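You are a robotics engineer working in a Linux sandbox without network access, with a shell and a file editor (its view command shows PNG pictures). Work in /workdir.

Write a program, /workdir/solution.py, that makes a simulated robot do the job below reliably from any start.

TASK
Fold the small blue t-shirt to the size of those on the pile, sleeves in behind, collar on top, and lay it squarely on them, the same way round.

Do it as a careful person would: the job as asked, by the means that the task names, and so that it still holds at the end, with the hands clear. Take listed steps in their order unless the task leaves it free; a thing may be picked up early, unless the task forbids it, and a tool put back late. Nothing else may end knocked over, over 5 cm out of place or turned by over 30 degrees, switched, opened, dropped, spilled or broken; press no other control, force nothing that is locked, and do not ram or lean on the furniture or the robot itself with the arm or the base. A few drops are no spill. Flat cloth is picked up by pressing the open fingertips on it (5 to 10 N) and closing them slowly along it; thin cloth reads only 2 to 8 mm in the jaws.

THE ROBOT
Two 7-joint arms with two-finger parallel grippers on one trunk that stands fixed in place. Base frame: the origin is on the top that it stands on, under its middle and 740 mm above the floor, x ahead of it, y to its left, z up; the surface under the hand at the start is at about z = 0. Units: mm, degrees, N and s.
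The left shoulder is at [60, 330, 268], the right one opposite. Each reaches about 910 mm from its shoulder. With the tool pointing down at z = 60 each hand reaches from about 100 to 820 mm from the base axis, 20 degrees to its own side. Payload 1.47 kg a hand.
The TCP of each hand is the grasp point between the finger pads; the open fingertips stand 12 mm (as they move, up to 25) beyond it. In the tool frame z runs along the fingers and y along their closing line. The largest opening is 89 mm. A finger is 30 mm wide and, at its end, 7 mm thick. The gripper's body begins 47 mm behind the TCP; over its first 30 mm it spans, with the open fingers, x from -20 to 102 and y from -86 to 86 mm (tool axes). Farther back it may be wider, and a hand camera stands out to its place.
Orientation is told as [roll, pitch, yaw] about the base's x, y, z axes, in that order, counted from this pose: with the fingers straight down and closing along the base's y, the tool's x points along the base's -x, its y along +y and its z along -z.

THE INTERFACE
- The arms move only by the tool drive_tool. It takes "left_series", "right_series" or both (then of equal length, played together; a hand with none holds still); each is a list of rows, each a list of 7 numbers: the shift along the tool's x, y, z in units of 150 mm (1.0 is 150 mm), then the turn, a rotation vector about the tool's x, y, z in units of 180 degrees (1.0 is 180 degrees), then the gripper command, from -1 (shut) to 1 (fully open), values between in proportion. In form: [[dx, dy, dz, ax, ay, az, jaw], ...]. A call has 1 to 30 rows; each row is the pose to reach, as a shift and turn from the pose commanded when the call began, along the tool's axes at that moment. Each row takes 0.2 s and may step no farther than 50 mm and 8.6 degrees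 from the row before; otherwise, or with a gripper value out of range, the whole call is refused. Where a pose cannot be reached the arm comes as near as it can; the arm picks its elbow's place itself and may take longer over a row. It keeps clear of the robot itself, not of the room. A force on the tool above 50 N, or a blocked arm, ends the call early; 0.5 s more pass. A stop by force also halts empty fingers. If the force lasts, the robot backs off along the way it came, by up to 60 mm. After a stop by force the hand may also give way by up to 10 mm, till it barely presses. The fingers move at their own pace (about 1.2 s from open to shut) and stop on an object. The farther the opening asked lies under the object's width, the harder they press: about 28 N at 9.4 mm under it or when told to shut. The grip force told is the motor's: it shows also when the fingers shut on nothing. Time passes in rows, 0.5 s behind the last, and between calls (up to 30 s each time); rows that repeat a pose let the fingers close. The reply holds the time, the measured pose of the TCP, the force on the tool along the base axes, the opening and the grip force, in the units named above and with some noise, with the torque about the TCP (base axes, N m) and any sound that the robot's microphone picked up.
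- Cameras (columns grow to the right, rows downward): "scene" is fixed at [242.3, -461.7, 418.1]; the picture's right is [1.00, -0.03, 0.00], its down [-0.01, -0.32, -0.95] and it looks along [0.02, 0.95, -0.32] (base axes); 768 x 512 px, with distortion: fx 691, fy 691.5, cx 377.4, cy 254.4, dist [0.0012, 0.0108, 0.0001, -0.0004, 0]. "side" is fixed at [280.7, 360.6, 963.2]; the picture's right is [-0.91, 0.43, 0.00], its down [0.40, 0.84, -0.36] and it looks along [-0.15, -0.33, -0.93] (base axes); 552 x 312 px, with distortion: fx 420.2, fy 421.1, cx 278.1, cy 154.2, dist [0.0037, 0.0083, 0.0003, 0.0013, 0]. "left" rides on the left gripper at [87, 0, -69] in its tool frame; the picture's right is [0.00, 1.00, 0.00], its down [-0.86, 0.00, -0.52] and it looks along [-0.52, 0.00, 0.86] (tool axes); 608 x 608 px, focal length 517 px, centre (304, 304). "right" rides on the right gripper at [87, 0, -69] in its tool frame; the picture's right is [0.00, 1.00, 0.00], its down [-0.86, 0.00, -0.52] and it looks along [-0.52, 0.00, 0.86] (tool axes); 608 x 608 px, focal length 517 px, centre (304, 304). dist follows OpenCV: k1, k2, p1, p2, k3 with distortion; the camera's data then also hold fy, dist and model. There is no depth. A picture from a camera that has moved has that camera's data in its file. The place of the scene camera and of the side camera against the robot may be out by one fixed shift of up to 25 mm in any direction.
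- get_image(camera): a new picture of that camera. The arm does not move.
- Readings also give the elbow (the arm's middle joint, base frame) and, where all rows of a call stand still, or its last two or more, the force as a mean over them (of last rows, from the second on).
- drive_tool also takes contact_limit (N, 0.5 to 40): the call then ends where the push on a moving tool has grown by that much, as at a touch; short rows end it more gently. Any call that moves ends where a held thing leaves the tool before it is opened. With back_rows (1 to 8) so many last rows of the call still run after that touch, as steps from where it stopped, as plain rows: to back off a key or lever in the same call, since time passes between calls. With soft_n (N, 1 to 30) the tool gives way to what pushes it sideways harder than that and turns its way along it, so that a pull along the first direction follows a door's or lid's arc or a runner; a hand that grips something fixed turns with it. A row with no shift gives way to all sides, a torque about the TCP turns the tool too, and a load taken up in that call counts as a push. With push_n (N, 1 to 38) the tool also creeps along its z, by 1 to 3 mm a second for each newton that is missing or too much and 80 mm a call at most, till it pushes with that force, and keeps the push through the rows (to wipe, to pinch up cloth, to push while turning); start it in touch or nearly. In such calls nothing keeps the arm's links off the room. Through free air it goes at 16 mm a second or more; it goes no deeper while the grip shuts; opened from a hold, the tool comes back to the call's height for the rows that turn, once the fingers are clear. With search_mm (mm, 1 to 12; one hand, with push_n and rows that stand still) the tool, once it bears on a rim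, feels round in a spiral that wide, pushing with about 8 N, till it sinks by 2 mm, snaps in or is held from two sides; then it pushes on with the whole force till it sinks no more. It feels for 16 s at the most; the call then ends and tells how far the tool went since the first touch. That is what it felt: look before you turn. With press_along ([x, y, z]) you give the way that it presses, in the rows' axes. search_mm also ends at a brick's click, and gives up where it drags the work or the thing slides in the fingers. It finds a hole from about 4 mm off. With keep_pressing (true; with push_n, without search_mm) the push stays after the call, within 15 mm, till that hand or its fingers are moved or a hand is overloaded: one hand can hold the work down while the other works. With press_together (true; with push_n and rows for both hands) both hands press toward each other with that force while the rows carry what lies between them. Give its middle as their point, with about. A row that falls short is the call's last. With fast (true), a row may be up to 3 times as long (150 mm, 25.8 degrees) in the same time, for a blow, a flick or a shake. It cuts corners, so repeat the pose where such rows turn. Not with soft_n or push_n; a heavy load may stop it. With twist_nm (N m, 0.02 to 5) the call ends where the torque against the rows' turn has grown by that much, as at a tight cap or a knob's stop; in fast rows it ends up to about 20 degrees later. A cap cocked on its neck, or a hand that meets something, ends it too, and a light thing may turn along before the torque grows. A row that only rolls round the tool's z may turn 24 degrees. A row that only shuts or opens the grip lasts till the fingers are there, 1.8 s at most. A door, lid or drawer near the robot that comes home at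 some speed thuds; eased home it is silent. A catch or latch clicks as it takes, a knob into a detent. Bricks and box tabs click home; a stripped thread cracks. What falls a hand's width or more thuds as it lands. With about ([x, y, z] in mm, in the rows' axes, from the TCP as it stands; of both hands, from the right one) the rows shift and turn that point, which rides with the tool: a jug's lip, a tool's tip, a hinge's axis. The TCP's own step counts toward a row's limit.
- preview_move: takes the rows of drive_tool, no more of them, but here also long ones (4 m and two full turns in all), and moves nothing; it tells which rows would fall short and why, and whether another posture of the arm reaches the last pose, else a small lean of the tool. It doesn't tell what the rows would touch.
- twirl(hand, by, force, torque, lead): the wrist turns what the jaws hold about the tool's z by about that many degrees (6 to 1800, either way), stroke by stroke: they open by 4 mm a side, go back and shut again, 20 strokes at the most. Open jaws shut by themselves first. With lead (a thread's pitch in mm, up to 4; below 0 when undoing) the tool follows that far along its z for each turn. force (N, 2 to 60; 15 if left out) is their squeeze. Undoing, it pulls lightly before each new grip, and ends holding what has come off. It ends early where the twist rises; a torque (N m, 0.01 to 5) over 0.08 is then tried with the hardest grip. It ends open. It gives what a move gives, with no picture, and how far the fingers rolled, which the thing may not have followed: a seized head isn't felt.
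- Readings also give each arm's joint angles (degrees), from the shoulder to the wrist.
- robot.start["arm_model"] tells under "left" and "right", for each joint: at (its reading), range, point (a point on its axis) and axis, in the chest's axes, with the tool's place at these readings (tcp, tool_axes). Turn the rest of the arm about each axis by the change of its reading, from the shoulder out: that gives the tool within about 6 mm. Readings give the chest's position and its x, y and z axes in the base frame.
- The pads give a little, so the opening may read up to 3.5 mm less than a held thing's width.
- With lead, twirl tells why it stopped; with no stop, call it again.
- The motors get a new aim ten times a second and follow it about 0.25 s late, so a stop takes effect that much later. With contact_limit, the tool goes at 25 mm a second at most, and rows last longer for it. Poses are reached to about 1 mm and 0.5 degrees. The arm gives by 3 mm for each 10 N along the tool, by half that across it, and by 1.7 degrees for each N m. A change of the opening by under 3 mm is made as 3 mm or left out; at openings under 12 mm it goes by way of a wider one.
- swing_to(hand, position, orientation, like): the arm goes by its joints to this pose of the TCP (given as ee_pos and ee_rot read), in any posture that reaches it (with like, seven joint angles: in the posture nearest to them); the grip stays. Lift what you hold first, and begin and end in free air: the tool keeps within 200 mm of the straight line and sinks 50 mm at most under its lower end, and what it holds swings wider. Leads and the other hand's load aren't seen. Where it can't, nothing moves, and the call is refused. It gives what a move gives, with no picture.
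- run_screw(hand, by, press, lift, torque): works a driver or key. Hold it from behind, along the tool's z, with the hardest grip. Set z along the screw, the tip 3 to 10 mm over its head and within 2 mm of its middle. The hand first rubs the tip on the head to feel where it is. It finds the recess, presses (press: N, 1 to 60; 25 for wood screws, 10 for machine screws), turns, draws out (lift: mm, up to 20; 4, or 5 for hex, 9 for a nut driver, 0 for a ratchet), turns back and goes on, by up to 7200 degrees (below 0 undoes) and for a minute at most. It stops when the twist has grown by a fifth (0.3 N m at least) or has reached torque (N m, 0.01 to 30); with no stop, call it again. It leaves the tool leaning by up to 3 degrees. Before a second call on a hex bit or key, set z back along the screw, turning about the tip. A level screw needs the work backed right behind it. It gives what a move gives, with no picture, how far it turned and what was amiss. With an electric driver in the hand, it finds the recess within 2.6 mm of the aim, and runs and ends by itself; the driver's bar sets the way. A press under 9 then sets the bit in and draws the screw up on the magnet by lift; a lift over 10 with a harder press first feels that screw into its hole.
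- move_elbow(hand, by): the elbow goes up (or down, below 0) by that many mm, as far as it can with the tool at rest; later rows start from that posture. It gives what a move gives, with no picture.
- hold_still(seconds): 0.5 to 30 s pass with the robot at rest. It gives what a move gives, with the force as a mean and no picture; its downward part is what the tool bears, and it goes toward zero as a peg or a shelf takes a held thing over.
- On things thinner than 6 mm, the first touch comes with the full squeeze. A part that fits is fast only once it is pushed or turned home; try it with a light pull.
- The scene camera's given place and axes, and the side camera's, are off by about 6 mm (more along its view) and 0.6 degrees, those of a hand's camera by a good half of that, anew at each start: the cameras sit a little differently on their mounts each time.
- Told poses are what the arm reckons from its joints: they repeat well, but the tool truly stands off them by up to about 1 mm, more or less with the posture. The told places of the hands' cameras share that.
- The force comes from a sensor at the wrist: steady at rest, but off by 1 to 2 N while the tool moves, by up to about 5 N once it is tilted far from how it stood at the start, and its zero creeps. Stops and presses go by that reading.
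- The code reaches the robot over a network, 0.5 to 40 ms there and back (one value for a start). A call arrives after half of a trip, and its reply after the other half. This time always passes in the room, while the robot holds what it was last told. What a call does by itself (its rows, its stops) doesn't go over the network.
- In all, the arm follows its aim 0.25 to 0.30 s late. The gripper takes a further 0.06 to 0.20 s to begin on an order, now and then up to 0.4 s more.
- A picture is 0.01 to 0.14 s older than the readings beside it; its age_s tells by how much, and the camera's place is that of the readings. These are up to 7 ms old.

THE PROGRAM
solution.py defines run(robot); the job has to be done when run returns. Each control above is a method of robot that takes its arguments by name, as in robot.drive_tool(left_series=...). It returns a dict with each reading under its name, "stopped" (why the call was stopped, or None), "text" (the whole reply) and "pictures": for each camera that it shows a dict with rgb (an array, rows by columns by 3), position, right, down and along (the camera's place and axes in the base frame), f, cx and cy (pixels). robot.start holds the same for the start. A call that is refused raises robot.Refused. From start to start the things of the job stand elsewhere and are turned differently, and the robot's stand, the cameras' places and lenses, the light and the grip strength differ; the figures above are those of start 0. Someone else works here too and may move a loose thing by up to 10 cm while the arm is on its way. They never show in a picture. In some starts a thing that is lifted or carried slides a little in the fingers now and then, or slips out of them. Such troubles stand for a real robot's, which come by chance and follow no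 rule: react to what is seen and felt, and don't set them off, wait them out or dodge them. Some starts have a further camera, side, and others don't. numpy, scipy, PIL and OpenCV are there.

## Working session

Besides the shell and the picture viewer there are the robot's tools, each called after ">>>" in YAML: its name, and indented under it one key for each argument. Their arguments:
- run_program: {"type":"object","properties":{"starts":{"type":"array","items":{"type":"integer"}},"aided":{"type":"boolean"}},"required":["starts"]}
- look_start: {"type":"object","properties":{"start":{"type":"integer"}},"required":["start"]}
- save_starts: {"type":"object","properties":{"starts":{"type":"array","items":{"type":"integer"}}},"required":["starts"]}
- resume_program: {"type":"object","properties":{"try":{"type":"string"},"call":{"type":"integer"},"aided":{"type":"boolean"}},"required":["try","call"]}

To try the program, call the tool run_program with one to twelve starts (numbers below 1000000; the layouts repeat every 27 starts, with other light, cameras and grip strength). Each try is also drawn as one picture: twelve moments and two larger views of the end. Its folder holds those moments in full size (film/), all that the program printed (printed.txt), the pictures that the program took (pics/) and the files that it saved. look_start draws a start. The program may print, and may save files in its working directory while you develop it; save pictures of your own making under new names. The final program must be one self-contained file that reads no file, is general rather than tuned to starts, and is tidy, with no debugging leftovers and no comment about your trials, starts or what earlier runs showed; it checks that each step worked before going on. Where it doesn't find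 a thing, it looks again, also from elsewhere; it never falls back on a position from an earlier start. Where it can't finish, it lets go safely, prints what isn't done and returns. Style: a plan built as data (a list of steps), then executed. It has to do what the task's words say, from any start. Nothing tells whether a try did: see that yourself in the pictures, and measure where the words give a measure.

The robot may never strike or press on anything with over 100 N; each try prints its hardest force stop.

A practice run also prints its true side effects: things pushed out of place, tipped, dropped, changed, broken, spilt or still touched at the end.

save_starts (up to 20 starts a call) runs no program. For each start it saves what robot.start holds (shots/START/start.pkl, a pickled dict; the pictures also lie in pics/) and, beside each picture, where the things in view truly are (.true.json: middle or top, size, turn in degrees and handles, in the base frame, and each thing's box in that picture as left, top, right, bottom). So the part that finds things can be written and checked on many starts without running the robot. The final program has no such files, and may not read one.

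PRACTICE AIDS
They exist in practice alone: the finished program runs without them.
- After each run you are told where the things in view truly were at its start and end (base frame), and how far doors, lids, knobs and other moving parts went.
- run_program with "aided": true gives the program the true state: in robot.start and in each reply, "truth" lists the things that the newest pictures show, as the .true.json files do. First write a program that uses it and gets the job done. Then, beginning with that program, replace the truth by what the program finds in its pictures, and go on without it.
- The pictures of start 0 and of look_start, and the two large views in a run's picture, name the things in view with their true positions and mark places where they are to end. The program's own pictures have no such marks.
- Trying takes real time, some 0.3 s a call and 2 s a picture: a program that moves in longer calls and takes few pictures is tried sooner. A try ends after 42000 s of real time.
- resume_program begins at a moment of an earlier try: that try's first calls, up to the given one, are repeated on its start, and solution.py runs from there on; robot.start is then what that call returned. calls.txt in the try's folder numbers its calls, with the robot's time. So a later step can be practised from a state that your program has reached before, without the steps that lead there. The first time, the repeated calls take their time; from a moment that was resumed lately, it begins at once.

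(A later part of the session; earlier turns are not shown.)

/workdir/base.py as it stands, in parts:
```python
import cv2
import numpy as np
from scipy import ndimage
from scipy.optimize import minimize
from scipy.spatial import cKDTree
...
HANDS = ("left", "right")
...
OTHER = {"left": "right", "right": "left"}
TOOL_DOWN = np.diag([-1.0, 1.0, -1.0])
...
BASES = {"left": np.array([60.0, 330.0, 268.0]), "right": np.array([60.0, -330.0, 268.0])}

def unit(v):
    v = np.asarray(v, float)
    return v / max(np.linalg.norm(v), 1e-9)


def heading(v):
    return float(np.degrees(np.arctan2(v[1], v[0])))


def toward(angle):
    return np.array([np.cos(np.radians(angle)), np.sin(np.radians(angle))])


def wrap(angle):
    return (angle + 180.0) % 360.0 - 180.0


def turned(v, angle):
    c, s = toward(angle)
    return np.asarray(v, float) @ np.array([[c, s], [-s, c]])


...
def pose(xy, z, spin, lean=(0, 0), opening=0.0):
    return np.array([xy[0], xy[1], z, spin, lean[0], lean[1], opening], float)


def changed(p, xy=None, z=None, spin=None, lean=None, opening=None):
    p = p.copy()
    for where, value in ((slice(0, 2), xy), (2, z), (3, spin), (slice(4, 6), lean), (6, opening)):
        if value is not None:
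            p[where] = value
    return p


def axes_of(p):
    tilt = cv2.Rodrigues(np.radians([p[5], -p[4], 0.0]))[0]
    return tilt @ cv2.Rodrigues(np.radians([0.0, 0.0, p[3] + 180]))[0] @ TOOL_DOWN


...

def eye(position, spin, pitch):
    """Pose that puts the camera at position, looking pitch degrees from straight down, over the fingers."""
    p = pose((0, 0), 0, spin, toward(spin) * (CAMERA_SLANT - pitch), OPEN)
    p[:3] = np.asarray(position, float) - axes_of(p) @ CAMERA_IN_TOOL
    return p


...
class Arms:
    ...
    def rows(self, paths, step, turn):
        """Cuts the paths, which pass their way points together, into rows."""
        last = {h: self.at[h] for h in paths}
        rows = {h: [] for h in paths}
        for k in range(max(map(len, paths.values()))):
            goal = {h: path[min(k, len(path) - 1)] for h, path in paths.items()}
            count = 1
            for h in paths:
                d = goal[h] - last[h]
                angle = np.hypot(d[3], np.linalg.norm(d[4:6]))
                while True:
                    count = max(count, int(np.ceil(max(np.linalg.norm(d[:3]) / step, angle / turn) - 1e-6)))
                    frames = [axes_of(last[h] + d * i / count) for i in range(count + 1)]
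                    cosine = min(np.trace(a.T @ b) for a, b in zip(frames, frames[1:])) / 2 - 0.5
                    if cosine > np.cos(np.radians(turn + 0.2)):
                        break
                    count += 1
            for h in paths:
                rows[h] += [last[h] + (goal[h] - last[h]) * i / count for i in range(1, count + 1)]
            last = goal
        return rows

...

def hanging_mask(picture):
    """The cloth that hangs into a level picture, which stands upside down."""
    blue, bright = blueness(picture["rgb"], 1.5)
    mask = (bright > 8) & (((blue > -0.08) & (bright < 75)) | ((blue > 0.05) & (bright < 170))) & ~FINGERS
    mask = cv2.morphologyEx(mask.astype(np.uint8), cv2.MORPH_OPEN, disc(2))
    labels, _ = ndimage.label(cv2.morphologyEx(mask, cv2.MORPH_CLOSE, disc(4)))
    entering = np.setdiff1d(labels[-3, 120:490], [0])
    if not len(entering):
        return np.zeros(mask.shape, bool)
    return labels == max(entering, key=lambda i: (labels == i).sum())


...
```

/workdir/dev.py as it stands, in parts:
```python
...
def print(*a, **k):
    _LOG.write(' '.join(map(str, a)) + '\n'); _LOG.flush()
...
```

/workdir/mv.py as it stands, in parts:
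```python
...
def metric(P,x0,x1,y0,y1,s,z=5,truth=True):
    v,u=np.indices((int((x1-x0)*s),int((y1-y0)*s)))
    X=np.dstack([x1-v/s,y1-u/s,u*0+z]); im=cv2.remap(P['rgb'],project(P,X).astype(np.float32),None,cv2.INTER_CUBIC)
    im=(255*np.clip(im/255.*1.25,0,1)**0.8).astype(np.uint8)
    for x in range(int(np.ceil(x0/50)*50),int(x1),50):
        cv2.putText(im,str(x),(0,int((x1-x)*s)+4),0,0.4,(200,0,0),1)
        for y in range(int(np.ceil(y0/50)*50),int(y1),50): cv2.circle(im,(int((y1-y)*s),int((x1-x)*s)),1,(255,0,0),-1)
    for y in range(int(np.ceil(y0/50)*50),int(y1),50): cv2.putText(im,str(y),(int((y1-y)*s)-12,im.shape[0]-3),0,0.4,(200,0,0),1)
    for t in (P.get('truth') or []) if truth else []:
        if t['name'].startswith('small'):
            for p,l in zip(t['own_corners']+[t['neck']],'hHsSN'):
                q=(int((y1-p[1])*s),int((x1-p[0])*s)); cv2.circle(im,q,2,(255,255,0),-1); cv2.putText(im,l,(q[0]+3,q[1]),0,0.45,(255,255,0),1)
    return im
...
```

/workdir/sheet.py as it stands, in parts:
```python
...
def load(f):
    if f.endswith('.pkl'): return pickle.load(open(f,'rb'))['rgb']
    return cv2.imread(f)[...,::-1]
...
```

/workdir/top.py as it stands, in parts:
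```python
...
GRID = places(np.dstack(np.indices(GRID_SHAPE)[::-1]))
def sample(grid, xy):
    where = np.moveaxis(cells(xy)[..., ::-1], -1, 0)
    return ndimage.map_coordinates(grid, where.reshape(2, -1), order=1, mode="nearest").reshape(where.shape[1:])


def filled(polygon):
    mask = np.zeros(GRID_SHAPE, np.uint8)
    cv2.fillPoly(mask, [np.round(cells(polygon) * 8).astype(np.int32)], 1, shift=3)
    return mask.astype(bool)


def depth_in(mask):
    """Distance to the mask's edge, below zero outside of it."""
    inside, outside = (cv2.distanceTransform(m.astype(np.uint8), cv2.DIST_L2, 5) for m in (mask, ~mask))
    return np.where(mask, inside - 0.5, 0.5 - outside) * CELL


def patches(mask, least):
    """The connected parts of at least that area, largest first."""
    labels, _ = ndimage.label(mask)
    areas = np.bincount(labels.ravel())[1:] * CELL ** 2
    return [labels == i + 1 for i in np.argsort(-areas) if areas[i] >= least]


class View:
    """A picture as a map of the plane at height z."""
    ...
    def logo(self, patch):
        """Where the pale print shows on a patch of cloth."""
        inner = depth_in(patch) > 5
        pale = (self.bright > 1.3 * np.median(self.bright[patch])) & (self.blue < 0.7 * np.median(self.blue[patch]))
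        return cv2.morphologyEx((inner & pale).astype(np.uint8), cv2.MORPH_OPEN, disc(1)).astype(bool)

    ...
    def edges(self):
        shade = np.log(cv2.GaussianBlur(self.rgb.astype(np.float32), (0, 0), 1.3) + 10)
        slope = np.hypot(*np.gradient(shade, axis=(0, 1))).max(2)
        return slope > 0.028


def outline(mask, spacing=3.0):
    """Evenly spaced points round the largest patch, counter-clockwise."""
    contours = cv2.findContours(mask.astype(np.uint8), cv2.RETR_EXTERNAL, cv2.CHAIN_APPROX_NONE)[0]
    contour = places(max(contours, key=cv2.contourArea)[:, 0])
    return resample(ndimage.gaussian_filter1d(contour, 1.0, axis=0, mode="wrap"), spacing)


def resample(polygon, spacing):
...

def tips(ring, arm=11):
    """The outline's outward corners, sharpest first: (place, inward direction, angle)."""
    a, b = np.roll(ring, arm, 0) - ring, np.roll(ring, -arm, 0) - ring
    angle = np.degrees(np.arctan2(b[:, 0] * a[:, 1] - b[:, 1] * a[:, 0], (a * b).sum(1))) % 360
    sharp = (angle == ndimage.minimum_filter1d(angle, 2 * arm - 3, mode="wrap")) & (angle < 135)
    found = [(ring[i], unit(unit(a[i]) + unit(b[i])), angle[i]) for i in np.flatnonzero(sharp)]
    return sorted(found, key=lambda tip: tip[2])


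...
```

View /workdir/tmp/s.png

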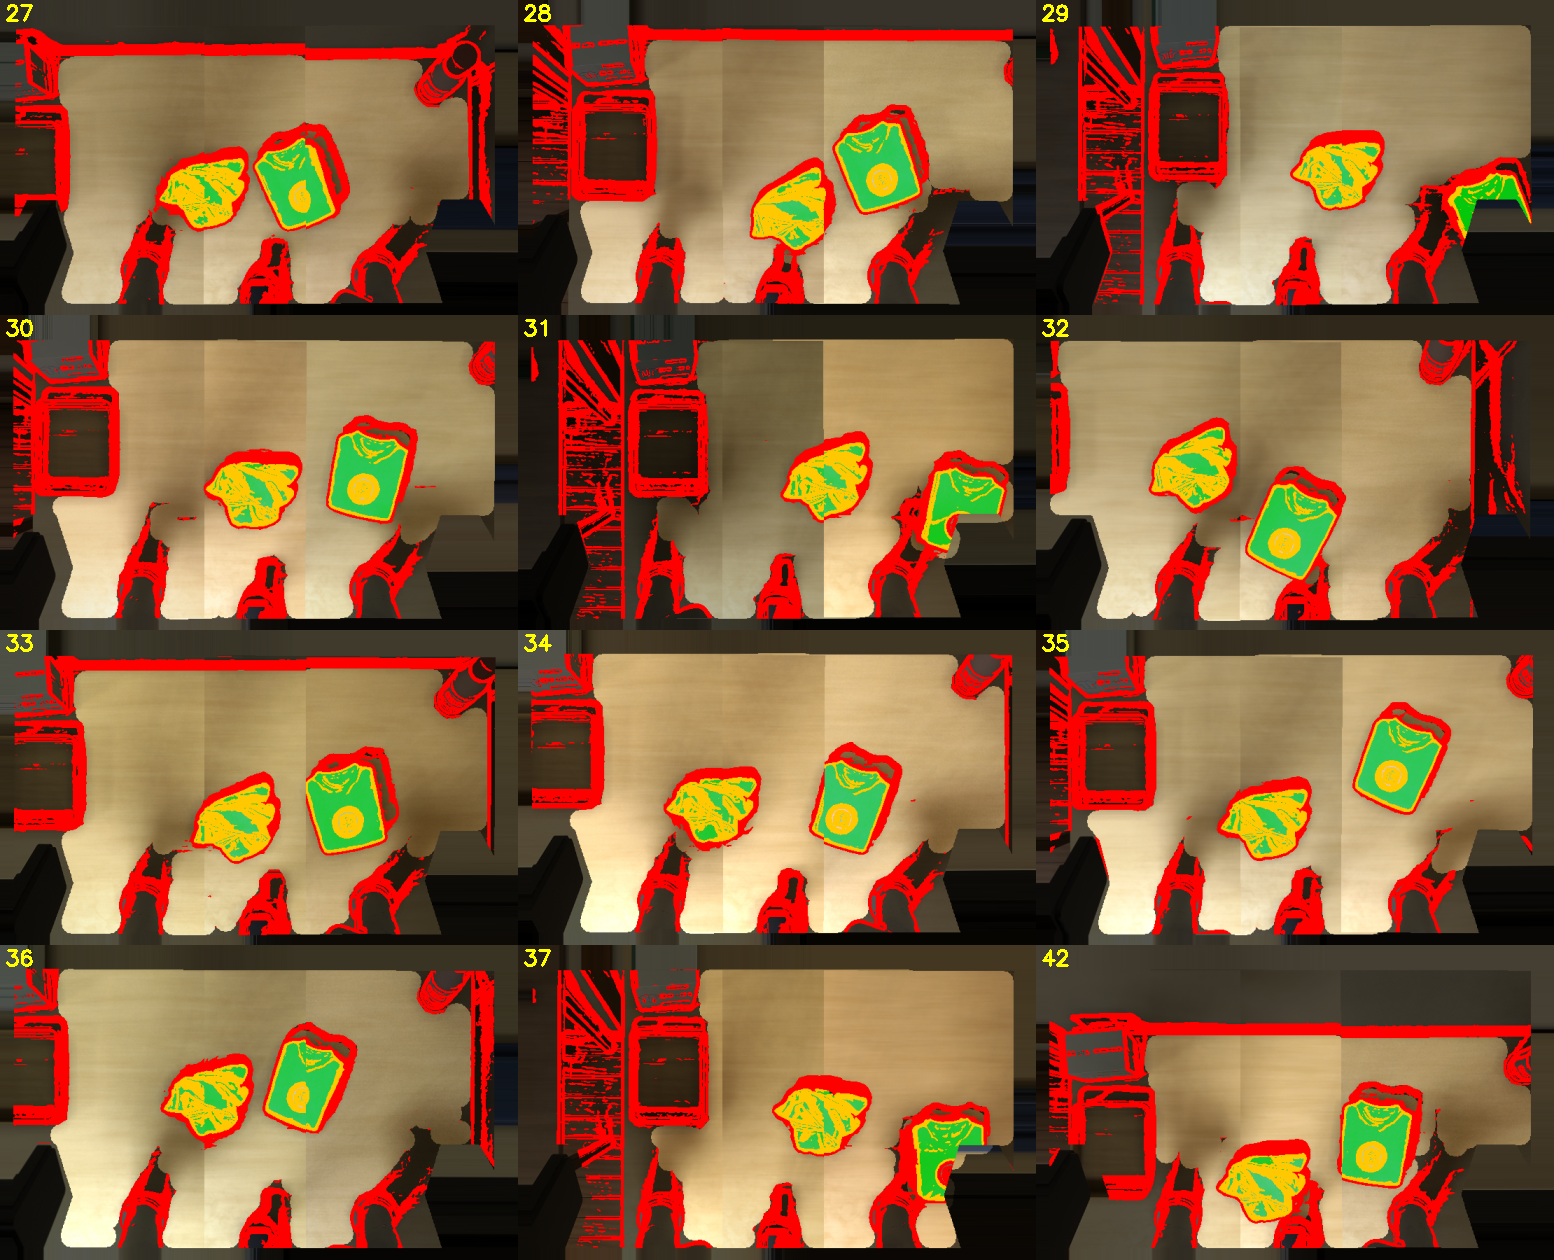

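```bash
cd /workdir; python - <<'E'
s=open('base.py').read()
i=s.index('def hanging_mask'); open('air.py','w').write(s[i:]); s=s[:i].rstrip()+'\n'
a=s.index('def axes_of'); b=s.index('def eye(')
s=s[:a]+'''def axes_of(poses):
    """The tool's axes as columns, for one pose or an array of them."""
    flat = np.radians(np.reshape(poses, (-1, 7)))
    zero = np.zeros(len(flat))
    turn = Rotation.from_rotvec(np.c_[flat[:, 5], -flat[:, 4], zero]) * Rotation.from_rotvec(np.c_[zero, zero, flat[:, 3] + np.pi])
    return (turn.as_matrix() @ TOOL_DOWN).reshape(np.shape(poses)[:-1] + (3, 3))


def bearing(hand, xy):
    return heading(np.asarray(xy)[..., :2] - BASES[hand][:2])


'''+s[b:]
s=s.replace('''    return float(np.degrees(np.arctan2(v[1], v[0])))''','''    v = np.asarray(v, float)
    return np.degrees(np.arctan2(v[..., 1], v[..., 0]))''')
s=s.replace('''    return np.array([np.cos(np.radians(angle)), np.sin(np.radians(angle))])''','''    return np.stack([np.cos(np.radians(angle)), np.sin(np.radians(angle))], -1)''')
s=s.replace('''    v = np.asarray(v, float)
    return v / max(np.linalg.norm(v), 1e-9)''','''    return v / np.maximum(norm(v)[..., None], 1e-9)''')
s=s.replace('def unit(v):','''def norm(v):
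    return np.linalg.norm(v, axis=-1)


def unit(v):''')
s=s.replace("frames = [axes_of(last[h] + d * i / count) for i in range(count + 1)]","frames = axes_of(np.linspace(last[h], goal[h], count + 1))")
open('base.py','w').write(s)
s=open('top.py').read().replace('slope > 0.028','slope > 0.06'); open('top.py','w').write(s)
E
cat > plan.py <<'E'


# An arm is a chain of balls: column, upper arm, forearm, wrist, gripper, camera and fingers.

COLUMN = np.array([[0.0, 0.0, -210.0], [0.0, 0.0, -110.0], [0.0, 0.0, 0.0]])
HAND_BALLS = np.array([[0, 0, -247], [0, 0, -170], [0, 0, -100], [0, 40, -60], [0, -40, -60], [80, 0, -75], [0, 0, 0]], float)
RADII = np.array([62, 55, 72, 65, 65, 65, 55, 50, 52, 48, 45, 45, 30, 30, 28, 22], float)
MAST = np.array([[0.0, 0.0, 40.0], [0.0, 0.0, 110.0], [-40.0, 0.0, 250.0], [-60.0, 0.0, 400.0]])
FINGERTIP = 24.0
AMPLE = 25.0
LEANS = np.vstack([[0, 0], 13 * toward(np.arange(0, 360, 45)), 27 * toward(np.arange(0, 360, 45))])
RIDGE_LEANS = np.linspace(-28, 28, len(LEANS))


def arm_balls(hand, poses):
    """Middles of the balls, and the distance from the shoulder to the wrist."""
    axes, shoulder = axes_of(poses), BASES[hand]
    lower = poses[..., None, :3] + HAND_BALLS @ np.swapaxes(axes, -1, -2)
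    z, reach = axes[..., 2], lower[..., 0, :] - shoulder
    reach = reach - 76 * unit(reach - z * (reach * z).sum(-1, keepdims=True))
    span, line = norm(reach), unit(reach)
    along = np.clip((span ** 2 + 298 ** 2 - 351 ** 2) / (2 * span + 1e-6), -297, 297)[..., None]
    elbow = along * line + np.sqrt(298 ** 2 - along ** 2) * unit([0, 0, 1] - line * line[..., 2:])
    links = [elbow * t for t in (0.35, 0.7, 1)] + [elbow + (reach - elbow) * t for t in (0.33, 0.66, 1)]
    column = np.broadcast_to(COLUMN, lower.shape[:-2] + COLUMN.shape)
    return np.concatenate([shoulder + column, shoulder + np.stack(links, -2), lower], -2), span


def gap(a, a_radii, b, b_radii):
    squared = (a * a).sum(-1)[..., None] + (b * b).sum(-1)[..., None, :] - 2 * a @ np.swapaxes(b, -1, -2)
    return (np.sqrt(np.maximum(squared, 0)) - a_radii[:, None] - b_radii).min((-1, -2))


class Room:
    """Where the table top is free, and how well the arms fit over it."""

    def __init__(self, top, pile):
        rows = np.flatnonzero(top.sum(1) > 100)
        self.wall = GRID[rows[-1], 0, 0] + 10
        self.top = depth_in(top)
        self.free = depth_in(top & ~pile)
        self.clear_of_tall = depth_in(top | (GRID[..., 0] < self.wall - 170)) + 10

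    def ease(self, hand, poses, on_pile=False):
        """Room to spare for one arm, in mm, and its balls."""
        balls, span = arm_balls(hand, poses)
        lower, radii = balls[..., 8:, :], RADII[8:]
        low = sample(self.top if on_pile else self.free, lower[..., :2]) - radii + 20
        low = np.maximum(low, 3 * (lower[..., 2] - radii - 50))
        tall = np.maximum(sample(self.clear_of_tall, lower[..., :2]), lower[..., 2] - 220)
        tall = np.minimum(tall, self.wall - lower[..., 0]) - radii
        limits = [636 - span, span - 140, low.min(-1), tall.min(-1), gap(lower, radii, balls[..., :3, :], RADII[:3]),
                  gap(lower, radii, MAST, np.full(len(MAST), 55.0))]
        return np.min(limits, axis=0), balls

    def ease_of_both(self, poses):
        (left, left_balls), (right, right_balls) = (self.ease(hand, poses[hand]) for hand in HANDS)
        return np.minimum(np.minimum(left, right), gap(left_balls, RADII, right_balls, RADII))

    def wound(self, hand, path, other, held_spin):
        """Spins along a path: turned by half turns to suit the wrist, with the camera off the other hand."""
        out = bearing(hand, path)
        if held_spin is not None:
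            return path[:, 3] + 180 * np.round((held_spin - path[0, 3]) / 180)
        choices = [path[:, 3] + 180 * k for k in range(-3, 4)]

        def trouble(spins):
            facing = 0 if other is None else (toward(spins) * unit(other - path)[:, :2]).sum(-1).max()
            return max(np.abs(spins - out).max() - 160, 0) + 10 * facing + 0.02 * np.abs(spins - out).max()
        return min(choices, key=trouble)

    def fit(self, paths, held=None, on_pile=False):
        """Turns paths of the fingertips into paths of the hands, leaned as far as they need to be.

        Unless the hands hold the cloth already (held: their poses), the first point is a pinch, at which
        both fingers have to stand level. Returns the room to spare and the paths."""
        options, ease, balls, strain = {}, {}, {}, 0
        for hand, path in paths.items():
            path = np.array(path)
            other = np.array(paths[OTHER[hand]]) if len(paths) == 2 else None
            spins, out = self.wound(hand, path, other, held[hand][3] if held else None), bearing(hand, path)
            path[:, 3] = np.clip(spins, out - 162, out + 162)
            strain = max(strain, np.abs(spins - path[:, 3]).max())
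            poses = np.repeat(path[:, None], len(LEANS), 1)
            poses[..., 4:6] += LEANS
            if not held:
                poses[0, :, 4:6] = RIDGE_LEANS[:, None] * toward(path[0, 3])
            axes = axes_of(poses)
            poses[..., :3] -= FINGERTIP * axes[..., 2]
            poses[..., 2] += 15 * np.abs(axes[..., 2, 0]) + 8 * np.abs(axes[..., 2, 1])
            options[hand] = poses
            ease[hand], balls[hand] = self.ease(hand, poses, on_pile)
        cost = {h: 0.25 * norm(options[h][..., 4:6] - np.array(paths[h])[:, None, 4:6]) for h in paths}
        if len(paths) == 2:
            spare = np.minimum(np.minimum(ease["left"][:, :, None], ease["right"][:, None]),
                               gap(balls["left"][:, :, None], RADII, balls["right"][:, None], RADII))
            merit = np.minimum(spare, AMPLE) - cost["left"][:, :, None] - cost["right"][:, None]
            picks = dict(zip(HANDS, np.divmod(merit.reshape(len(merit), -1).argmax(1), len(LEANS))))
        else:
            (hand,) = paths
            merit = np.minimum(ease[hand], AMPLE) - cost[hand]
            picks = {hand: merit.argmax(1)}
        worst = merit.reshape(len(merit), -1).max(1).min() - max(strain - 10, 0)
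        return worst, {h: [poses[i] for poses, i in zip(options[h], picks[h])] for h in paths}

    def best_fit(self, first, second):
        """Fits two fingertip paths to the hands, whichever way round suits them better."""
        ways = ({"left": first, "right": second}, {"left": second, "right": first})
        return max((self.fit(way) for way in ways), key=lambda fitted: fitted[0])

    def site(self, footprint, merit, angles):
        """The frame at which the footprint lies on free table and merit(frame) is best."""
        x, y = np.meshgrid(np.arange(120, 740, 30.0), np.arange(-420, 560, 30.0))
        middle = footprint.mean(0)
        frames, rough = [], []
        for angle in angles:
            spread = Frame((0, 0), angle).to_table(footprint - middle)
            centres = np.c_[x.ravel(), y.ravel()]
            lying = np.minimum(sample(self.free, centres[:, None] + spread).min(1), AMPLE)
            far = np.max([norm(centres - BASES[hand][:2]) for hand in HANDS], axis=0)
            rough.append(lying - 0.15 * np.abs(far - 480) - 0.1 * abs(wrap(angle - np.mean(angles))))
            frames.append(np.c_[centres, np.full(len(centres), angle)])
        frames, rough = np.vstack(frames), np.concatenate(rough)

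        def framed(q):
            return Frame(q[:2] - Frame((0, 0), q[2]).to_table(middle), q[2])

        def worth(q):
            lying = min(sample(self.free, framed(q).to_table(footprint)).min() + 10, AMPLE)
            parts = np.r_[lying, merit(framed(q))]
            return parts.min() + 0.3 * parts.mean()

        seeds = []
        for q in frames[np.argsort(-rough)[:600]]:
            if len(seeds) < 14 and all(norm((q - seed) * [1, 1, 4]) > 70 for seed in seeds):
                seeds.append(q)
        best = max(seeds, key=worth)
        simplex = best + np.vstack([np.zeros(3), np.diag([25, 30, 10])])
        found = minimize(lambda q: -worth(q), best, method="Nelder-Mead", options={"initial_simplex": simplex, "maxfev": 45})
        return framed(found.x)


class Frame:
    """Axes on the table: u across a shirt, to the left, and v down from its collar, which points along angle."""

    def __init__(self, origin, angle):
        self.origin, self.angle = np.asarray(origin, float), float(angle)
        self.axes = np.array([toward(self.angle + 90), -toward(self.angle)])

    def to_table(self, uv):
        return self.origin + np.asarray(uv, float) @ self.axes

    def from_table(self, xy):
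        return (np.asarray(xy, float) - self.origin) @ self.axes.T

    def path(self, points, ridge):
        """Fingertip path through (u, v, z) points; ridge is the way of the pinched fold, from the collar's."""
        return [pose(self.to_table(p[:2]), p[2], self.angle + ridge) for p in points]
E
cat > folds.py <<'E'


# The shirt lying flat, as (u, v) points from the middle of its collar round one side to the hem.

HALF_WIDTH, LENGTH = 158.0, 445.0
HALF_SHAPE = np.array([[0, 20], [28, 15], [50, 0], [141, 48], [252, 115], [194, 199], [HALF_WIDTH, 186], [HALF_WIDTH, LENGTH]])
SHAPE = np.vstack([HALF_SHAPE, HALF_SHAPE[:0:-1] * [-1, 1]])
CUFF = np.array([223.0, 157.0])
BITE = 28.0
JAWS = 42.0
LOOP = 13.0


def lay_paths(frame, width, hang, room):
    """Both hands carry a hanging cloth down and back, so that it trails out flat; v = hang is where they end."""
    lead = np.clip((room.wall - 75 - frame.origin[0] - width / 2 * abs(frame.axes[0, 0])) / max(-frame.axes[1, 0], 0.3), -60, 40)
    course = [(-lead, hang + 55), (15 - lead, hang), (hang / 2 - lead / 2, hang * 0.45), (hang, 10)]
    return [frame.path([(side * width / 2, v, z) for v, z in course], 90) for side in (1, -1)]


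def side_paths(frame, side, crease, cuff, corner):
    """One hand on the sleeve and one on the hem's corner turn a side over onto the back."""
    inset = BITE - JAWS / 2
    sleeve_end = 2 * crease - (CUFF[0] - BITE) + LOOP
    hem_end = 2 * (crease - 12) - (abs(corner[0]) - BITE) + LOOP
    sleeve = [(abs(cuff[0]) - inset, cuff[1], 0), (CUFF[0] - BITE - 5, CUFF[1], 40), (crease + 35, CUFF[1], 85),
              (crease - 25, CUFF[1], 75), (sleeve_end, CUFF[1], 16)]
    v = corner[1] - 20
    hem = [(abs(corner[0]) - inset, v, 0), (abs(corner[0]) - BITE, v, 20), (crease + 10, v, 42), (crease - 22, v, 38), (hem_end, v, 14)]
    return [frame.path(np.array(points) * [side, 1, 1], 0) for points in (sleeve, hem)]


def hem_paths(frame, edges, hem, crease):
    """Both hands carry the hem over to the shoulders."""
    start, end = hem - BITE + JAWS / 2, 2 * crease - (hem - BITE) + 2 * LOOP
    arm = hem - BITE - crease
    course = [(start, 0), (crease + 0.8 * arm, 0.35 * arm), (crease + 0.25 * arm, 0.75 * arm), (crease - 0.35 * arm, 0.65 * arm), (end, 24)]
    return [frame.path([(edge - 24 * np.sign(edge), v, z) for v, z in course], 90) for edge in edges]


def folding_merit(room, frame):
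    lay = lay_paths(frame, 276, LENGTH - BITE, room)
    left_first = lay[0][0][1] > lay[1][0][1]
    held = dict(zip(HANDS, lay if left_first else lay[::-1]))
    outward = {hand: changed(path[0], spin=heading(path[0][:2] - held[OTHER[hand]][0][:2])) for hand, path in held.items()}
    merits = [room.fit(held, outward)[0]]
    for side in (1, -1):
        paths = side_paths(frame, side, 97, CUFF * [side, 1], (side * HALF_WIDTH, LENGTH))
        merits.append(room.best_fit(*(path[::4] for path in paths))[0])
    merits.append(room.best_fit(*(path[::2] for path in hem_paths(frame, (85, -85), LENGTH, 229)))[0])
    return merits
E
cat > tmp/p1.py <<'E'
import sys,glob,pickle,time,json
exec(''.join(open('/workdir/'+f).read() for f in('base.py','top.py','plan.py','folds.py')))
np.set_printoptions(precision=0,suppress=True)
YB=dict(zip([0,1,2,3,4,5,6,7,8,9,10,11,12,13,14,15,16,17,18,19,20,21,22,23,24,25,26],[660,460,310,510,310,760,610,610,510,660,310,710,460,610,610,510,660,410,510,460,610,410,510,660,510,310,610]))
WALL={0:660,1:710,6:710,12:710,19:710,15:560}
def rect(c,l,w,a): return np.array(c)+np.array([turned([sx*l/2,sy*w/2],a) for sx,sy in((1,1),(1,-1),(-1,-1),(-1,1))])
def truth_room(s):
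    T=json.load(open(f'/workdir/shots/{s}/pics/000_scene.true.json'))['things']
    for c in('left','right','side'):
        try: T+=json.load(open(f'/workdir/shots/{s}/pics/000_{c}.true.json'))['things']
        except: pass
    p=max((t for t in T if t['name'].startswith('folded')),key=lambda t:t['centre'][2]); yaw=[v for k,v in p.items() if 'yaw' in k or 'turn' in k][0]
    w=WALL.get(s,760); yb=YB[s]; X,Y=GRID[...,0],GRID[...,1]
    top=(X<w-12)&(X>0)&(Y<yb+110)&(Y>yb-1260)&~filled(rect((w-306,yb),260,210,0))&~filled(rect((w-61,yb+10),110,170,0))
    for b,r in(((60,330),72),((60,-330),72),((0,0),70)): top&=norm(GRID-b)>r
    pile=filled(rect(p['centre'][:2],239,199,yaw+90))
    return Room(top,pile),Frame(np.array(p['centre'][:2])+114*toward(yaw+90),yaw+90),T[0]
if __name__=='__main__':
    FOOT=resample(SHAPE*[0.94,1],40)
    for s in range(27):
        room,pile,_=truth_room(s); t=time.time()
        f=room.site(FOOT,lambda f:folding_merit(room,f),np.arange(-60,61,15))
        print(s,f.origin,round(f.angle),'hem',f.to_table((0,445)),'foot',round(sample(room.free,f.to_table(FOOT)).min()),np.array(folding_merit(room,f)),round(time.time()-t,1))
E
python tmp/p1.py
```

```text
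0 [608. -72.] 2 hem [163. -91.] foot 2 [15. 11. 11. 12.] 0.9
1 [674.  30.] 0 hem [229.  30.] foot 27 [12. 25. 25. 25.] 0.9
2 [584. -53.] -2 hem [139. -38.] foot 23 [12. 14. 25. 25.] 0.9
3 [597.  26.] -2 hem [152.  42.] foot 26 [12. 25. 14. 25.] 0.9
4 [584. -53.] -2 hem [139. -38.] foot 23 [12. 14. 25. 25.] 0.9
5 [535.  63.] 8 hem [94.  2.] foot -7 [12. -0. -1.  0.] 0.9
6 [657.  58.] -4 hem [213.  88.] foot 26 [12. 25. 25. 25.] 0.9
7 [711.  59.] -12 hem [276. 154.] foot 35 [12. 25. 22. 25.] 0.9
8 [567.  81.] 7 hem [126.  26.] foot 25 [14. 22. 14. 25.] 0.9
9 [716. 122.] -10 hem [278. 202.] foot -13 [-10.  -8.  -7.  22.] 0.9
10 [584. -53.] -2 hem [139. -38.] foot 23 [12. 14. 25. 25.] 0.9
11 [697. -40.] 7 hem [256. -97.] foot 2 [ 8. 11.  9. 13.] 0.9
12 [629. -57.] -10 hem [191.  23.] foot 36 [15. 25. 24. 25.] 0.9
13 [549.  52.] -26 hem [149. 247.] foot -12 [-12.  -4.  18.  -4.] 0.9
14 [614.   7.] -3 hem [170.  27.] foot 38 [12. 25. 25. 25.] 0.9
15 [530. 171.] 16 hem [102.  52.] foot 11 [ 3.  3. 13.  6.] 0.9
16 [561.  55.] -22 hem [149. 223.] foot -19 [-9. 10. 14. -7.] 0.9
17 [564.  59.] 6 hem [121.  10.] foot 31 [14. 14. 22. 24.] 0.9
18 [614.  -0.] 0 hem [169.  -0.] foot 75 [12. 25. 25. 25.] 0.9
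19 [647.  17.] -8 hem [207.  82.] foot 47 [12. 25. 25. 25.] 0.9
20 [675.  65.] -12 hem [239. 155.] foot 58 [12. 25. 25. 22.] 0.9
21 [569.  74.] 7 hem [127.  18.] foot 18 [14. 14. 22. 25.] 0.9
22 [597.  26.] -1 hem [152.  33.] foot 63 [12. 25. 22. 25.] 0.9
23 [694. 133.] -10 hem [256. 212.] foot -23 [-12. -13. -11.  19.] 0.9
24 [694.  62.] -13 hem [260. 160.] foot 51 [12. 25. 25. 25.] 0.9
25 [584. -53.] -2 hem [139. -38.] foot 23 [12. 14. 25. 25.] 0.9
26 [609.  71.] -10 hem [171. 145.] foot 26 [12. 22. 12. 11.] 0.9
```

```bash
cd /workdir; python - <<'E'
s=open('plan.py').read()
s=s.replace("LEANS = np.vstack([[0, 0], 13 * toward(np.arange(0, 360, 45)), 27 * toward(np.arange(0, 360, 45))])","LEANS = np.vstack([[0, 0]] + [size * toward(np.arange(0, 360, 45)) for size in (13, 27, 42)])")
s=s.replace("RIDGE_LEANS = np.linspace(-28, 28, len(LEANS))","RIDGE_LEANS = np.linspace(-30, 30, len(LEANS))")
s=s.replace("""gap(lower, radii, MAST, np.full(len(MAST), 55.0))]""","""gap(lower, radii, MAST, np.full(len(MAST), 55.0)), 3 * (lower[..., :-1, 2] - radii[:-1] - floor).min(-1)]""")
s=s.replace("        low = sample(self.top if","        floor = 15 + (60 if on_pile else 0)\n        low = sample(self.top if")
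open('plan.py','w').write(s)
s=open('folds.py').read()
s=s.replace("def side_paths(frame, side, crease, cuff, corner):","def side_paths(frame, side, crease, cuff, corner, ridge):")
s=s.replace("return [frame.path(np.array(points) * [side, 1, 1], 0) for points in (sleeve, hem)]","return frame.path(np.array(sleeve) * [side, 1, 1], 0), frame.path(np.array(hem) * [side, 1, 1], ridge)")
s=s.replace("""        paths = side_paths(frame, side, 97, CUFF * [side, 1], (side * HALF_WIDTH, LENGTH))
        merits.append(room.best_fit(*(path[::4] for path in paths))[0])
""","""        best = -np.inf
        for ridge, drawback in RIDGES:
            if best < AMPLE - drawback:
                paths = side_paths(frame, side, 97, CUFF * [side, 1], (side * HALF_WIDTH, LENGTH), ridge * side)
                best = max(best, room.best_fit(*(path[::4] for path in paths))[0] - drawback)
        merits.append(best)
""").replace("LOOP = 13.0","LOOP = 13.0\nRIDGES = ((0, 0), (45, 6), (-45, 6), (90, 9))")
s=s.replace("hem_paths(frame, (85, -85), LENGTH, 229)))[0])","hem_paths(frame, (85, -85), LENGTH, 229)))[0])")
open('folds.py','w').write(s)
s=open('tmp/p1.py').read().replace("FOOT=resample(SHAPE*[0.94,1],40)","FOOT=np.vstack([resample(SHAPE*[0.94,1],40),[(u,v) for u in(-70,70) for v in(100,220,340)]])").replace("np.arange(-60,61,15)","np.arange(-90,91,15)").replace("in range(27)","in (0,5,7,9,11,13,15,16,23,26,2,8)")
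open('tmp/p1.py','w').write(s)
E
python tmp/p1.py
```

```text
0 [639. 193.] 0 hem [194. 193.] foot 15 [11. 18. 25. 12.] 2.8
5 [687. 224.] -9 hem [248. 297.] foot 26 [ 8.  8. 14. 21.] 3.6
7 [702. 104.] -7 hem [260. 156.] foot 47 [ 8. 25. 25. 25.] 1.8
9 [723. 170.] 1 hem [278. 164.] foot 15 [ 8. 25. 14. 22.] 3.0
11 [633. 254.] -8 hem [193. 319.] foot -7 [ 3.  3.  8. 14.] 3.5
13 [728. 202.] -5 hem [284. 243.] foot 23 [ 8. 13. 21. 15.] 3.2
15 [541. 147.] 12 hem [105.  58.] foot 5 [14. 16. 15. 13.] 3.4
16 [708. 161.] 1 hem [263. 152.] foot 27 [ 8. 25. 25. 22.] 2.0
23 [640. 237.] -8 hem [200. 302.] foot 64 [ 8.  9. 25. 15.] 3.1
26 [696.   2.] -15 hem [266. 117.] foot 45 [ 8. 25. 25. 25.] 1.9
2 [ 670. -102.] -6 hem [228. -59.] foot 65 [ 8. 25. 25. 25.] 2.0
8 [659. 147.] 18 hem [235.  11.] foot 51 [11. 25. 25. 25.] 1.7
```

```bash
cd /workdir; python - <<'E'
s=open('plan.py').read()
s=s.replace("""            poses[..., 2] += 15 * np.abs(axes[..., 2, 0]) + 8 * np.abs(axes[..., 2, 1])
""","""            poses[..., 2] += 15 * np.abs(axes[..., 2, 0]) + (7 + poses[..., 6] / 2) * np.abs(axes[..., 2, 1])
""")
s=s.replace("def ease(self, hand, poses, on_pile=False):","def ease(self, hand, poses):").replace("        floor = 15 + (60 if on_pile else 0)\n","").replace("self.top if on_pile else self.free","self.free")
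s=s.replace("radii[:-1] - floor)","radii[:-1] - 15)").replace(", on_pile=False","").replace(", on_pile","").replace("        self.top = depth_in(top)\n","")
s=s.replace("low = np.maximum(low, 3 * (lower[..., 2] - radii - 50))","low = np.maximum(low, 3 * (lower[..., 2] - radii - 55))")
a=s.index("    def path(self, points, ridge):")
s=s[:a]+'''    def path(self, points, ridge, lets_go=True):
        """Fingertip path through (u, v, z) points; ridge is the way of the pinched fold, from the collar's.

        Letting go takes one more point: the parted fingers brush on over the edge that they held."""
        points = np.array(points, float)
        path = [pose(self.to_table(p[:2]), p[2], self.angle + ridge) for p in points]
        if lets_go:
            path[-1][6] = PARTED
            path.append(changed(path[-1], xy=path[-1][:2] + BRUSH * unit(path[-1][:2] - path[-2][:2])))
        return path
'''
s=s.replace("AMPLE = 25.0","AMPLE = 25.0\nPARTED, BRUSH = 30.0, 36.0")
open('plan.py','w').write(s)
E
cat > folds.py <<'E'


# The shirt lying flat, as (u, v) points from the middle of its collar round one side to the hem.

HALF_WIDTH, LENGTH = 158.0, 445.0
HALF_SHAPE = np.array([[0, 20], [28, 15], [50, 0], [141, 48], [252, 115], [194, 199], [HALF_WIDTH, 186], [HALF_WIDTH, LENGTH]])
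SHAPE = np.vstack([HALF_SHAPE, HALF_SHAPE[:0:-1] * [-1, 1]])
FOOTPRINT = np.vstack([resample(SHAPE * [0.94, 1], 40), [(u, v) for u in (-70, 70) for v in (100, 220, 340)]])
CUFF = np.array([223.0, 157.0])
BITE = 28.0
JAWS = 42.0
INSET = BITE - JAWS / 2
LOOP = 13.0
TAPER = 12.0
HANG = LENGTH - BITE
HEM_GRIP = 2 * HALF_WIDTH - 42
RIDGES = ((0, 0), (45, 6), (-45, 6), (90, 9))


def lay_paths(frame, width, wall):
    """Both hands carry the hanging shirt down and back, so that it trails out flat."""
    ahead = -frame.axes[1, 0]
    lead = 40 if ahead < 0.3 else np.clip((wall - 90 - frame.origin[0] - width / 2 * abs(frame.axes[0, 0])) / ahead, -70, 40)
    course = [(-lead, HANG + 55), (15 - lead, HANG), ((HANG - lead) / 2, 0.45 * HANG), (HANG, 9)]
    paths = [frame.path([(side * width / 2, v, z) for v, z in course], 90) for side in (1, -1)]
    return dict(zip(HANDS, paths if ahead > 0 else paths[::-1]))


def side_paths(frame, side, crease, sleeve, cuff, corner, ridge):
    """One hand on the sleeve and one on the hem's corner turn a side over onto the back.

    The sleeve is taken where it lies and drawn out to cuff first. All are (u, v) with u counted outward."""
    reach = cuff[0] - BITE - crease
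    upper = [(sleeve[0] - INSET, sleeve[1], 0), (crease + reach - 3, cuff[1], 0.35 * reach), (crease + 0.35 * reach, cuff[1], 0.85 * reach),
             (crease - 0.25 * reach, cuff[1], 0.75 * reach), (crease - reach + LOOP, cuff[1], 16)]
    inset = np.array([INSET, 20]) + abs(np.sin(np.radians(ridge))) * np.array([13, -8])
    u, v = corner - inset
    lower = [(u, v, 0), (corner[0] - BITE, v, 20), (crease + 10, v, 42), (crease - 22, v, 38),
             (2 * (crease - TAPER) - (corner[0] - BITE) + LOOP, v, 14)]
    return frame.path(np.array(upper) * [side, 1, 1], 0), frame.path(np.array(lower) * [side, 1, 1], ridge * side)


def fit_side(room, frame, side, crease, sleeve, cuff, corner, every=1):
    best = (-np.inf, None)
    for ridge, drawback in RIDGES:
        if best[0] < AMPLE - drawback - 3:
            spare, paths = room.best_fit(*(p[::every] for p in side_paths(frame, side, crease, sleeve, cuff, corner, ridge)))
            best = max(best, (spare - drawback, paths), key=lambda fitted: fitted[0])
    return best


def hem_paths(frame, grips, crease):
    """The hands carry the hem, which they take at the (u, v) of grips, over to the shoulders."""
    paths = []
    for u, hem in grips:
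        arm = hem - BITE - crease
        course = [(hem - INSET, 0), (crease + 0.8 * arm, 0.35 * arm), (crease + 0.25 * arm, 0.75 * arm),
                  (crease - 0.35 * arm, 0.65 * arm), (crease - arm + 2 * LOOP, 24)]
        paths.append(frame.path([(u, v, z) for v, z in course], 90))
    return paths


def lay_merit(room, frame, width):
    paths = lay_paths(frame, width, room.wall)
    outward = {hand: changed(path[0], spin=heading(path[0] - paths[OTHER[hand]][0])) for hand, path in paths.items()}
    return room.fit({hand: path[::2] for hand, path in paths.items()}, outward)[0]


def folding_merit(room, frame):
    corner = np.array([HALF_WIDTH, LENGTH])
    hem = hem_paths(frame, ((61, LENGTH), (-61, LENGTH)), 229)
    return [lay_merit(room, frame, HEM_GRIP), room.best_fit(*([path[0], path[2], path[5]] for path in hem))[0],
            *(fit_side(room, frame, side, 97, CUFF, CUFF, corner, every=4)[0] for side in (1, -1))]


def straight_edges(ring):
    """Edges of the outline that could be the hem, likeliest first: (doubt, first end, second end)."""
    corners = cv2.approxPolyDP(ring.astype(np.float32), 9.0, True)[:, 0]
    index = np.sort(cKDTree(ring).query(corners)[1])
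    edges = []
    for first, last in zip(index, np.r_[index[1:], index[0] + len(ring)]):
        run = ring[np.arange(first, last + 1) % len(ring)]
        if len(run) < 50:
            continue
        middle = run.mean(0)
        along = unit(np.linalg.svd(run - middle, full_matrices=False)[2][0])
        along *= np.sign(along @ (run[-1] - run[0]))
        s, inward = ((np.roll(ring, -((first + last) // 2), 0) - middle) @ np.array([along, turned(along, 90)]).T).T
        ahead, behind = np.argmax(np.abs(inward) > 11), -1 - np.argmax(np.abs(inward[::-1]) > 11)
        if min(inward[ahead], inward[behind]) < 0:
            continue
        ends = s[behind:].min(), s[:ahead + 1].max()
        slants = [np.degrees(np.arctan2(sign * (s[i + 14 * sign] - s[i]), inward[i + 14 * sign] - inward[i]))
                  for i, sign in ((ahead, 1), (behind, -1))]
        rough = np.r_[inward[behind + 8:], inward[:ahead - 8]].std()
        doubt = abs(ends[1] - ends[0] - 2 * HALF_WIDTH + 4) / 14 + rough / 2 + np.abs(slants).sum() / 45
        edges.append((doubt, middle + ends[0] * along, middle + ends[1] * along))
    return sorted((edge for edge in edges if edge[0] < 5.5), key=lambda edge: edge[0])


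class Profile:
    """The edges of a patch of cloth in a shirt's frame."""

    ACROSS, DOWN = np.arange(-300, 301, 2.0), np.arange(-80, 541, 2.0)

    def __init__(self, patch, frame):
        self.frame = frame
        uv = np.dstack(np.meshgrid(self.ACROSS, self.DOWN))
        self.inside = sample(patch.astype(np.float32), frame.to_table(uv)) > 0.5

    def side(self, side, v):
        """How far out that side lies at these v."""
        return np.interp(v, self.DOWN, np.where(self.inside, side * self.ACROSS, -300).max(1) + 1)

    def top(self, u):
        return np.interp(u, self.ACROSS, np.where(self.inside, self.DOWN[:, None], 540).min(0) - 1)

    def bottom(self, u):
        return np.interp(u, self.ACROSS, np.where(self.inside, self.DOWN[:, None], -80).max(0) + 1)


def shoulder_line(u):
    return np.interp(np.abs(u), *HALF_SHAPE[:4].T)


def settled(patch, frame, sides, span=(230, 400)):
    """The frame that fits the collar and the straight sides; sides tells their u where it is known."""
    depth = depth_in(patch)
    u, v = np.linspace(-80, 80, 21), np.linspace(*span, 12)
    collar = np.c_[u, shoulder_line(u)]
    free = [side for side, at in sides.items() if at is None]
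    profile = Profile(patch, frame)

    def misfit(q):
        at = dict(sides, **{}) if not free else {**sides, **dict(zip(free, q[3:]))}
        points = np.vstack([collar] + [np.c_[np.full(len(v), side * at[side]), v] for side in at])
        moved = Frame(frame.origin + q[:2], frame.angle + q[2] / 4)
        return sample(depth, moved.to_table(points))
    start = np.r_[0, 0, 0, [np.median(profile.side(side, v)) for side in free]]
    q = least_squares(misfit, start, loss="soft_l1", f_scale=3.0, diff_step=None, x_scale=1.0, method="trf",
                      jac=lambda q: np.stack([misfit(q + e) - misfit(q - e) for e in np.eye(len(q))], 1) / 2).x
    return Frame(frame.origin + q[:2], frame.angle + q[2] / 4)


def lying_open(patch, first, second):
    """The shirt's frame, if it lies spread out with its hem from first to second."""
    angle = heading(second - first) + 90
    frame = settled(patch, Frame((first + second) / 2 + LENGTH * toward(angle), angle), {1: HALF_WIDTH, -1: HALF_WIDTH})
    profile = Profile(patch, frame)
    u, v = np.linspace(-80, 80, 21), np.linspace(240, 390, 16)
    sides = np.abs([profile.side(side, v) - HALF_WIDTH for side in (1, -1)])
    collar = np.abs(profile.top(u) - shoulder_line(u))
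    fits = sides.mean() < 9 and sides.max() < 25 and collar.mean() < 9 and np.abs(profile.bottom(1.4 * u) - LENGTH).max() < 35
    return frame if fits else None
E
sed -i 's/from scipy.optimize import minimize/from scipy.optimize import least_squares, minimize/' base.py
sed -i 's/at = dict(sides, \*\*{}) if not free else {\*\*sides, \*\*dict(zip(free, q\[3:\]))}/at = {**sides, **dict(zip(free, q[3:]))}/; s/diff_step=None, x_scale=1.0, method="trf",//' folds.py
cat > tmp/r1.py <<'E'
import sys,glob,pickle,time
exec(''.join(open('/workdir/'+f).read() for f in('base.py','top.py','plan.py','folds.py')))
np.set_printoptions(precision=0,suppress=True)
for f in [f for g in sys.argv[1:] for f in sorted(glob.glob(g))]:
    P=pickle.load(open(f,'rb')); v=View(P,4); T=[t for t in P['truth'] if t['name'].startswith('small')][0]; c=np.array(T['own_corners'])[:,:2]
    ps=patches(v.cloth,8000); p=min(ps,key=lambda p:norm(GRID[p].mean(0)-T['centre'][:2])); E=straight_edges(outline(p))
    o=f.split('/')[1]+f" logo {v.logo(p).sum()*4} "
    for d,a,b in E:
        ok=max(norm(c[:2]-a).min(),norm(c[:2]-b).min())<45
        fr=lying_open(p,a,b)
        o+=f"| {d:.1f} L{norm(a-b):.0f} {'HEM' if ok else 'no'} "+(f'OPEN {fr.origin} {fr.angle:.1f}' if fr else '')
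    print(o)
E
python tmp/r1.py 'runs/007*/v_*look_left.pkl' 'runs/008*/v_*look_left.pkl' 'runs/006*/v_012_left.pkl'
```

```text
007_start12 logo 0 
007_start14 logo 0 
007_start17 logo 0 | 4.5 L269 HEM 
007_start18 logo 0 
007_start19 logo 0 
007_start21 logo 0 
007_start22 logo 540 
007_start24 logo 448 | 1.6 L302 HEM 
007_start26 logo 0 | 2.6 L314 no 
007_start3 logo 0 | 1.8 L299 HEM | 4.7 L290 no 
007_start6 logo 384 
007_start8 logo 0 | 3.2 L282 HEM 
008_start24 logo 0 | 4.0 L279 no OPEN [620.  68.] -0.3
006_start12 logo 0 
006_start14 logo 48 
006_start17 logo 0 | 5.1 L262 no 
006_start18 logo 0 
006_start19 logo 0 
006_start21 logo 0 
006_start22 logo 0 
006_start24 logo 0 
006_start26 logo 0 
006_start3 logo 0 
006_start6 logo 140 | 5.4 L245 no 
006_start8 logo 2860 
```

```bash
cd /workdir; python - <<'E'
s=open('folds.py').read()
a=s.index('def straight_edges'); b=s.index('class Profile')
s=s[:a]+'''def straight_edges(ring):
    """Edges of the outline that could be the hem, likeliest first: (doubt, first end, second end)."""
    index = cKDTree(ring).query([tip[0] for tip in tips(ring, widest=145)])[1]
    edges = []
    for first, last in permutations(index, 2):
        run = np.roll(ring, -first, 0)[:(last - first) % len(ring) + 1]
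        length, along = norm(run[-1] - run[0]), unit(run[-1] - run[0])
        if not 250 < length < 350 or len(run) * 3 > 1.15 * length:
            continue
        s, off = ((run[6:-6] - run[0]) @ np.array([along, turned(along, 90)]).T).T
        curve = np.polyval(np.polyfit(s, off, 2), s)
        legs = ring[first - 22] - run[0], ring[(last + 22) % len(ring)] - run[-1]
        slants = [wrap(heading(leg) - heading(along) - 90) for leg in legs]
        doubt = abs(length - 2 * HALF_WIDTH + 8) / 16 + (off - curve).std() / 1.2 + np.ptp(curve) / 15 + np.abs(slants).sum() / 50
        edges.append((doubt, run[0], run[-1]))
    return sorted((edge for edge in edges if edge[0] < 5.5), key=lambda edge: edge[0])


'''+s[b:]
a=s.index('def lying_open'); b=s.index('    profile = Profile(patch, frame)\n    u, v = np.linspace(-80, 80, 21), np.linspace(240')
s=s[:a]+'''def lying_open(patch):
    """The shirt's frame, if it lies spread out."""
    depth, middle = depth_in(patch), GRID[patch].mean(0)
    body = resample(SHAPE, 12)
    body = body[np.abs(body[:, 0]) <= HALF_WIDTH + 1]
    frames = [Frame(middle + down * toward(angle), angle) for angle in range(-180, 180, 5) for down in (215, 230, 245)]
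    frame = min(frames, key=lambda f: np.minimum(np.abs(sample(depth, f.to_table(body))), 30).mean())
    frame = settled(patch, frame, {1: HALF_WIDTH, -1: HALF_WIDTH})
'''+s[b:]
open('folds.py','w').write(s)
s=open('top.py').read().replace("def tips(ring, arm=11):","def tips(ring, arm=11, widest=135):").replace("(angle < 135)","(angle < widest)"); open('top.py','w').write(s)
s=open('base.py').read().replace("import cv2\n","from itertools import permutations\n\nimport cv2\n"); open('base.py','w').write(s)
s=open('tmp/r1.py').read()
s=s.replace("        fr=lying_open(p,a,b)\n","").replace("+(f'OPEN {fr.origin} {fr.angle:.1f}' if fr else '')","").replace("    print(o)","    fr=lying_open(p); print(o,f'OPEN {fr.origin} {fr.angle:.1f}' if fr else '')")
open('tmp/r1.py','w').write(s)
E
python tmp/r1.py 'runs/007*/v_*look_left.pkl' 'runs/008*/v_*look_left.pkl' 'runs/006*/v_012_left.pkl' | grep -v 'logo [0-9]*  $'
```

```text
007_start17 logo 0 | 4.8 L260 HEM  
007_start22 logo 540 | 2.6 L301 HEM | 5.1 L311 no  
007_start24 logo 448 | 2.1 L298 HEM  
007_start3 logo 0 | 2.3 L295 HEM | 5.5 L315 no  
007_start8 logo 0 | 3.3 L280 HEM  
008_start24 logo 0 | 3.1 L302 HEM  OPEN [620.  68.] -0.3
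006_start17 logo 0 | 4.7 L255 no  
```

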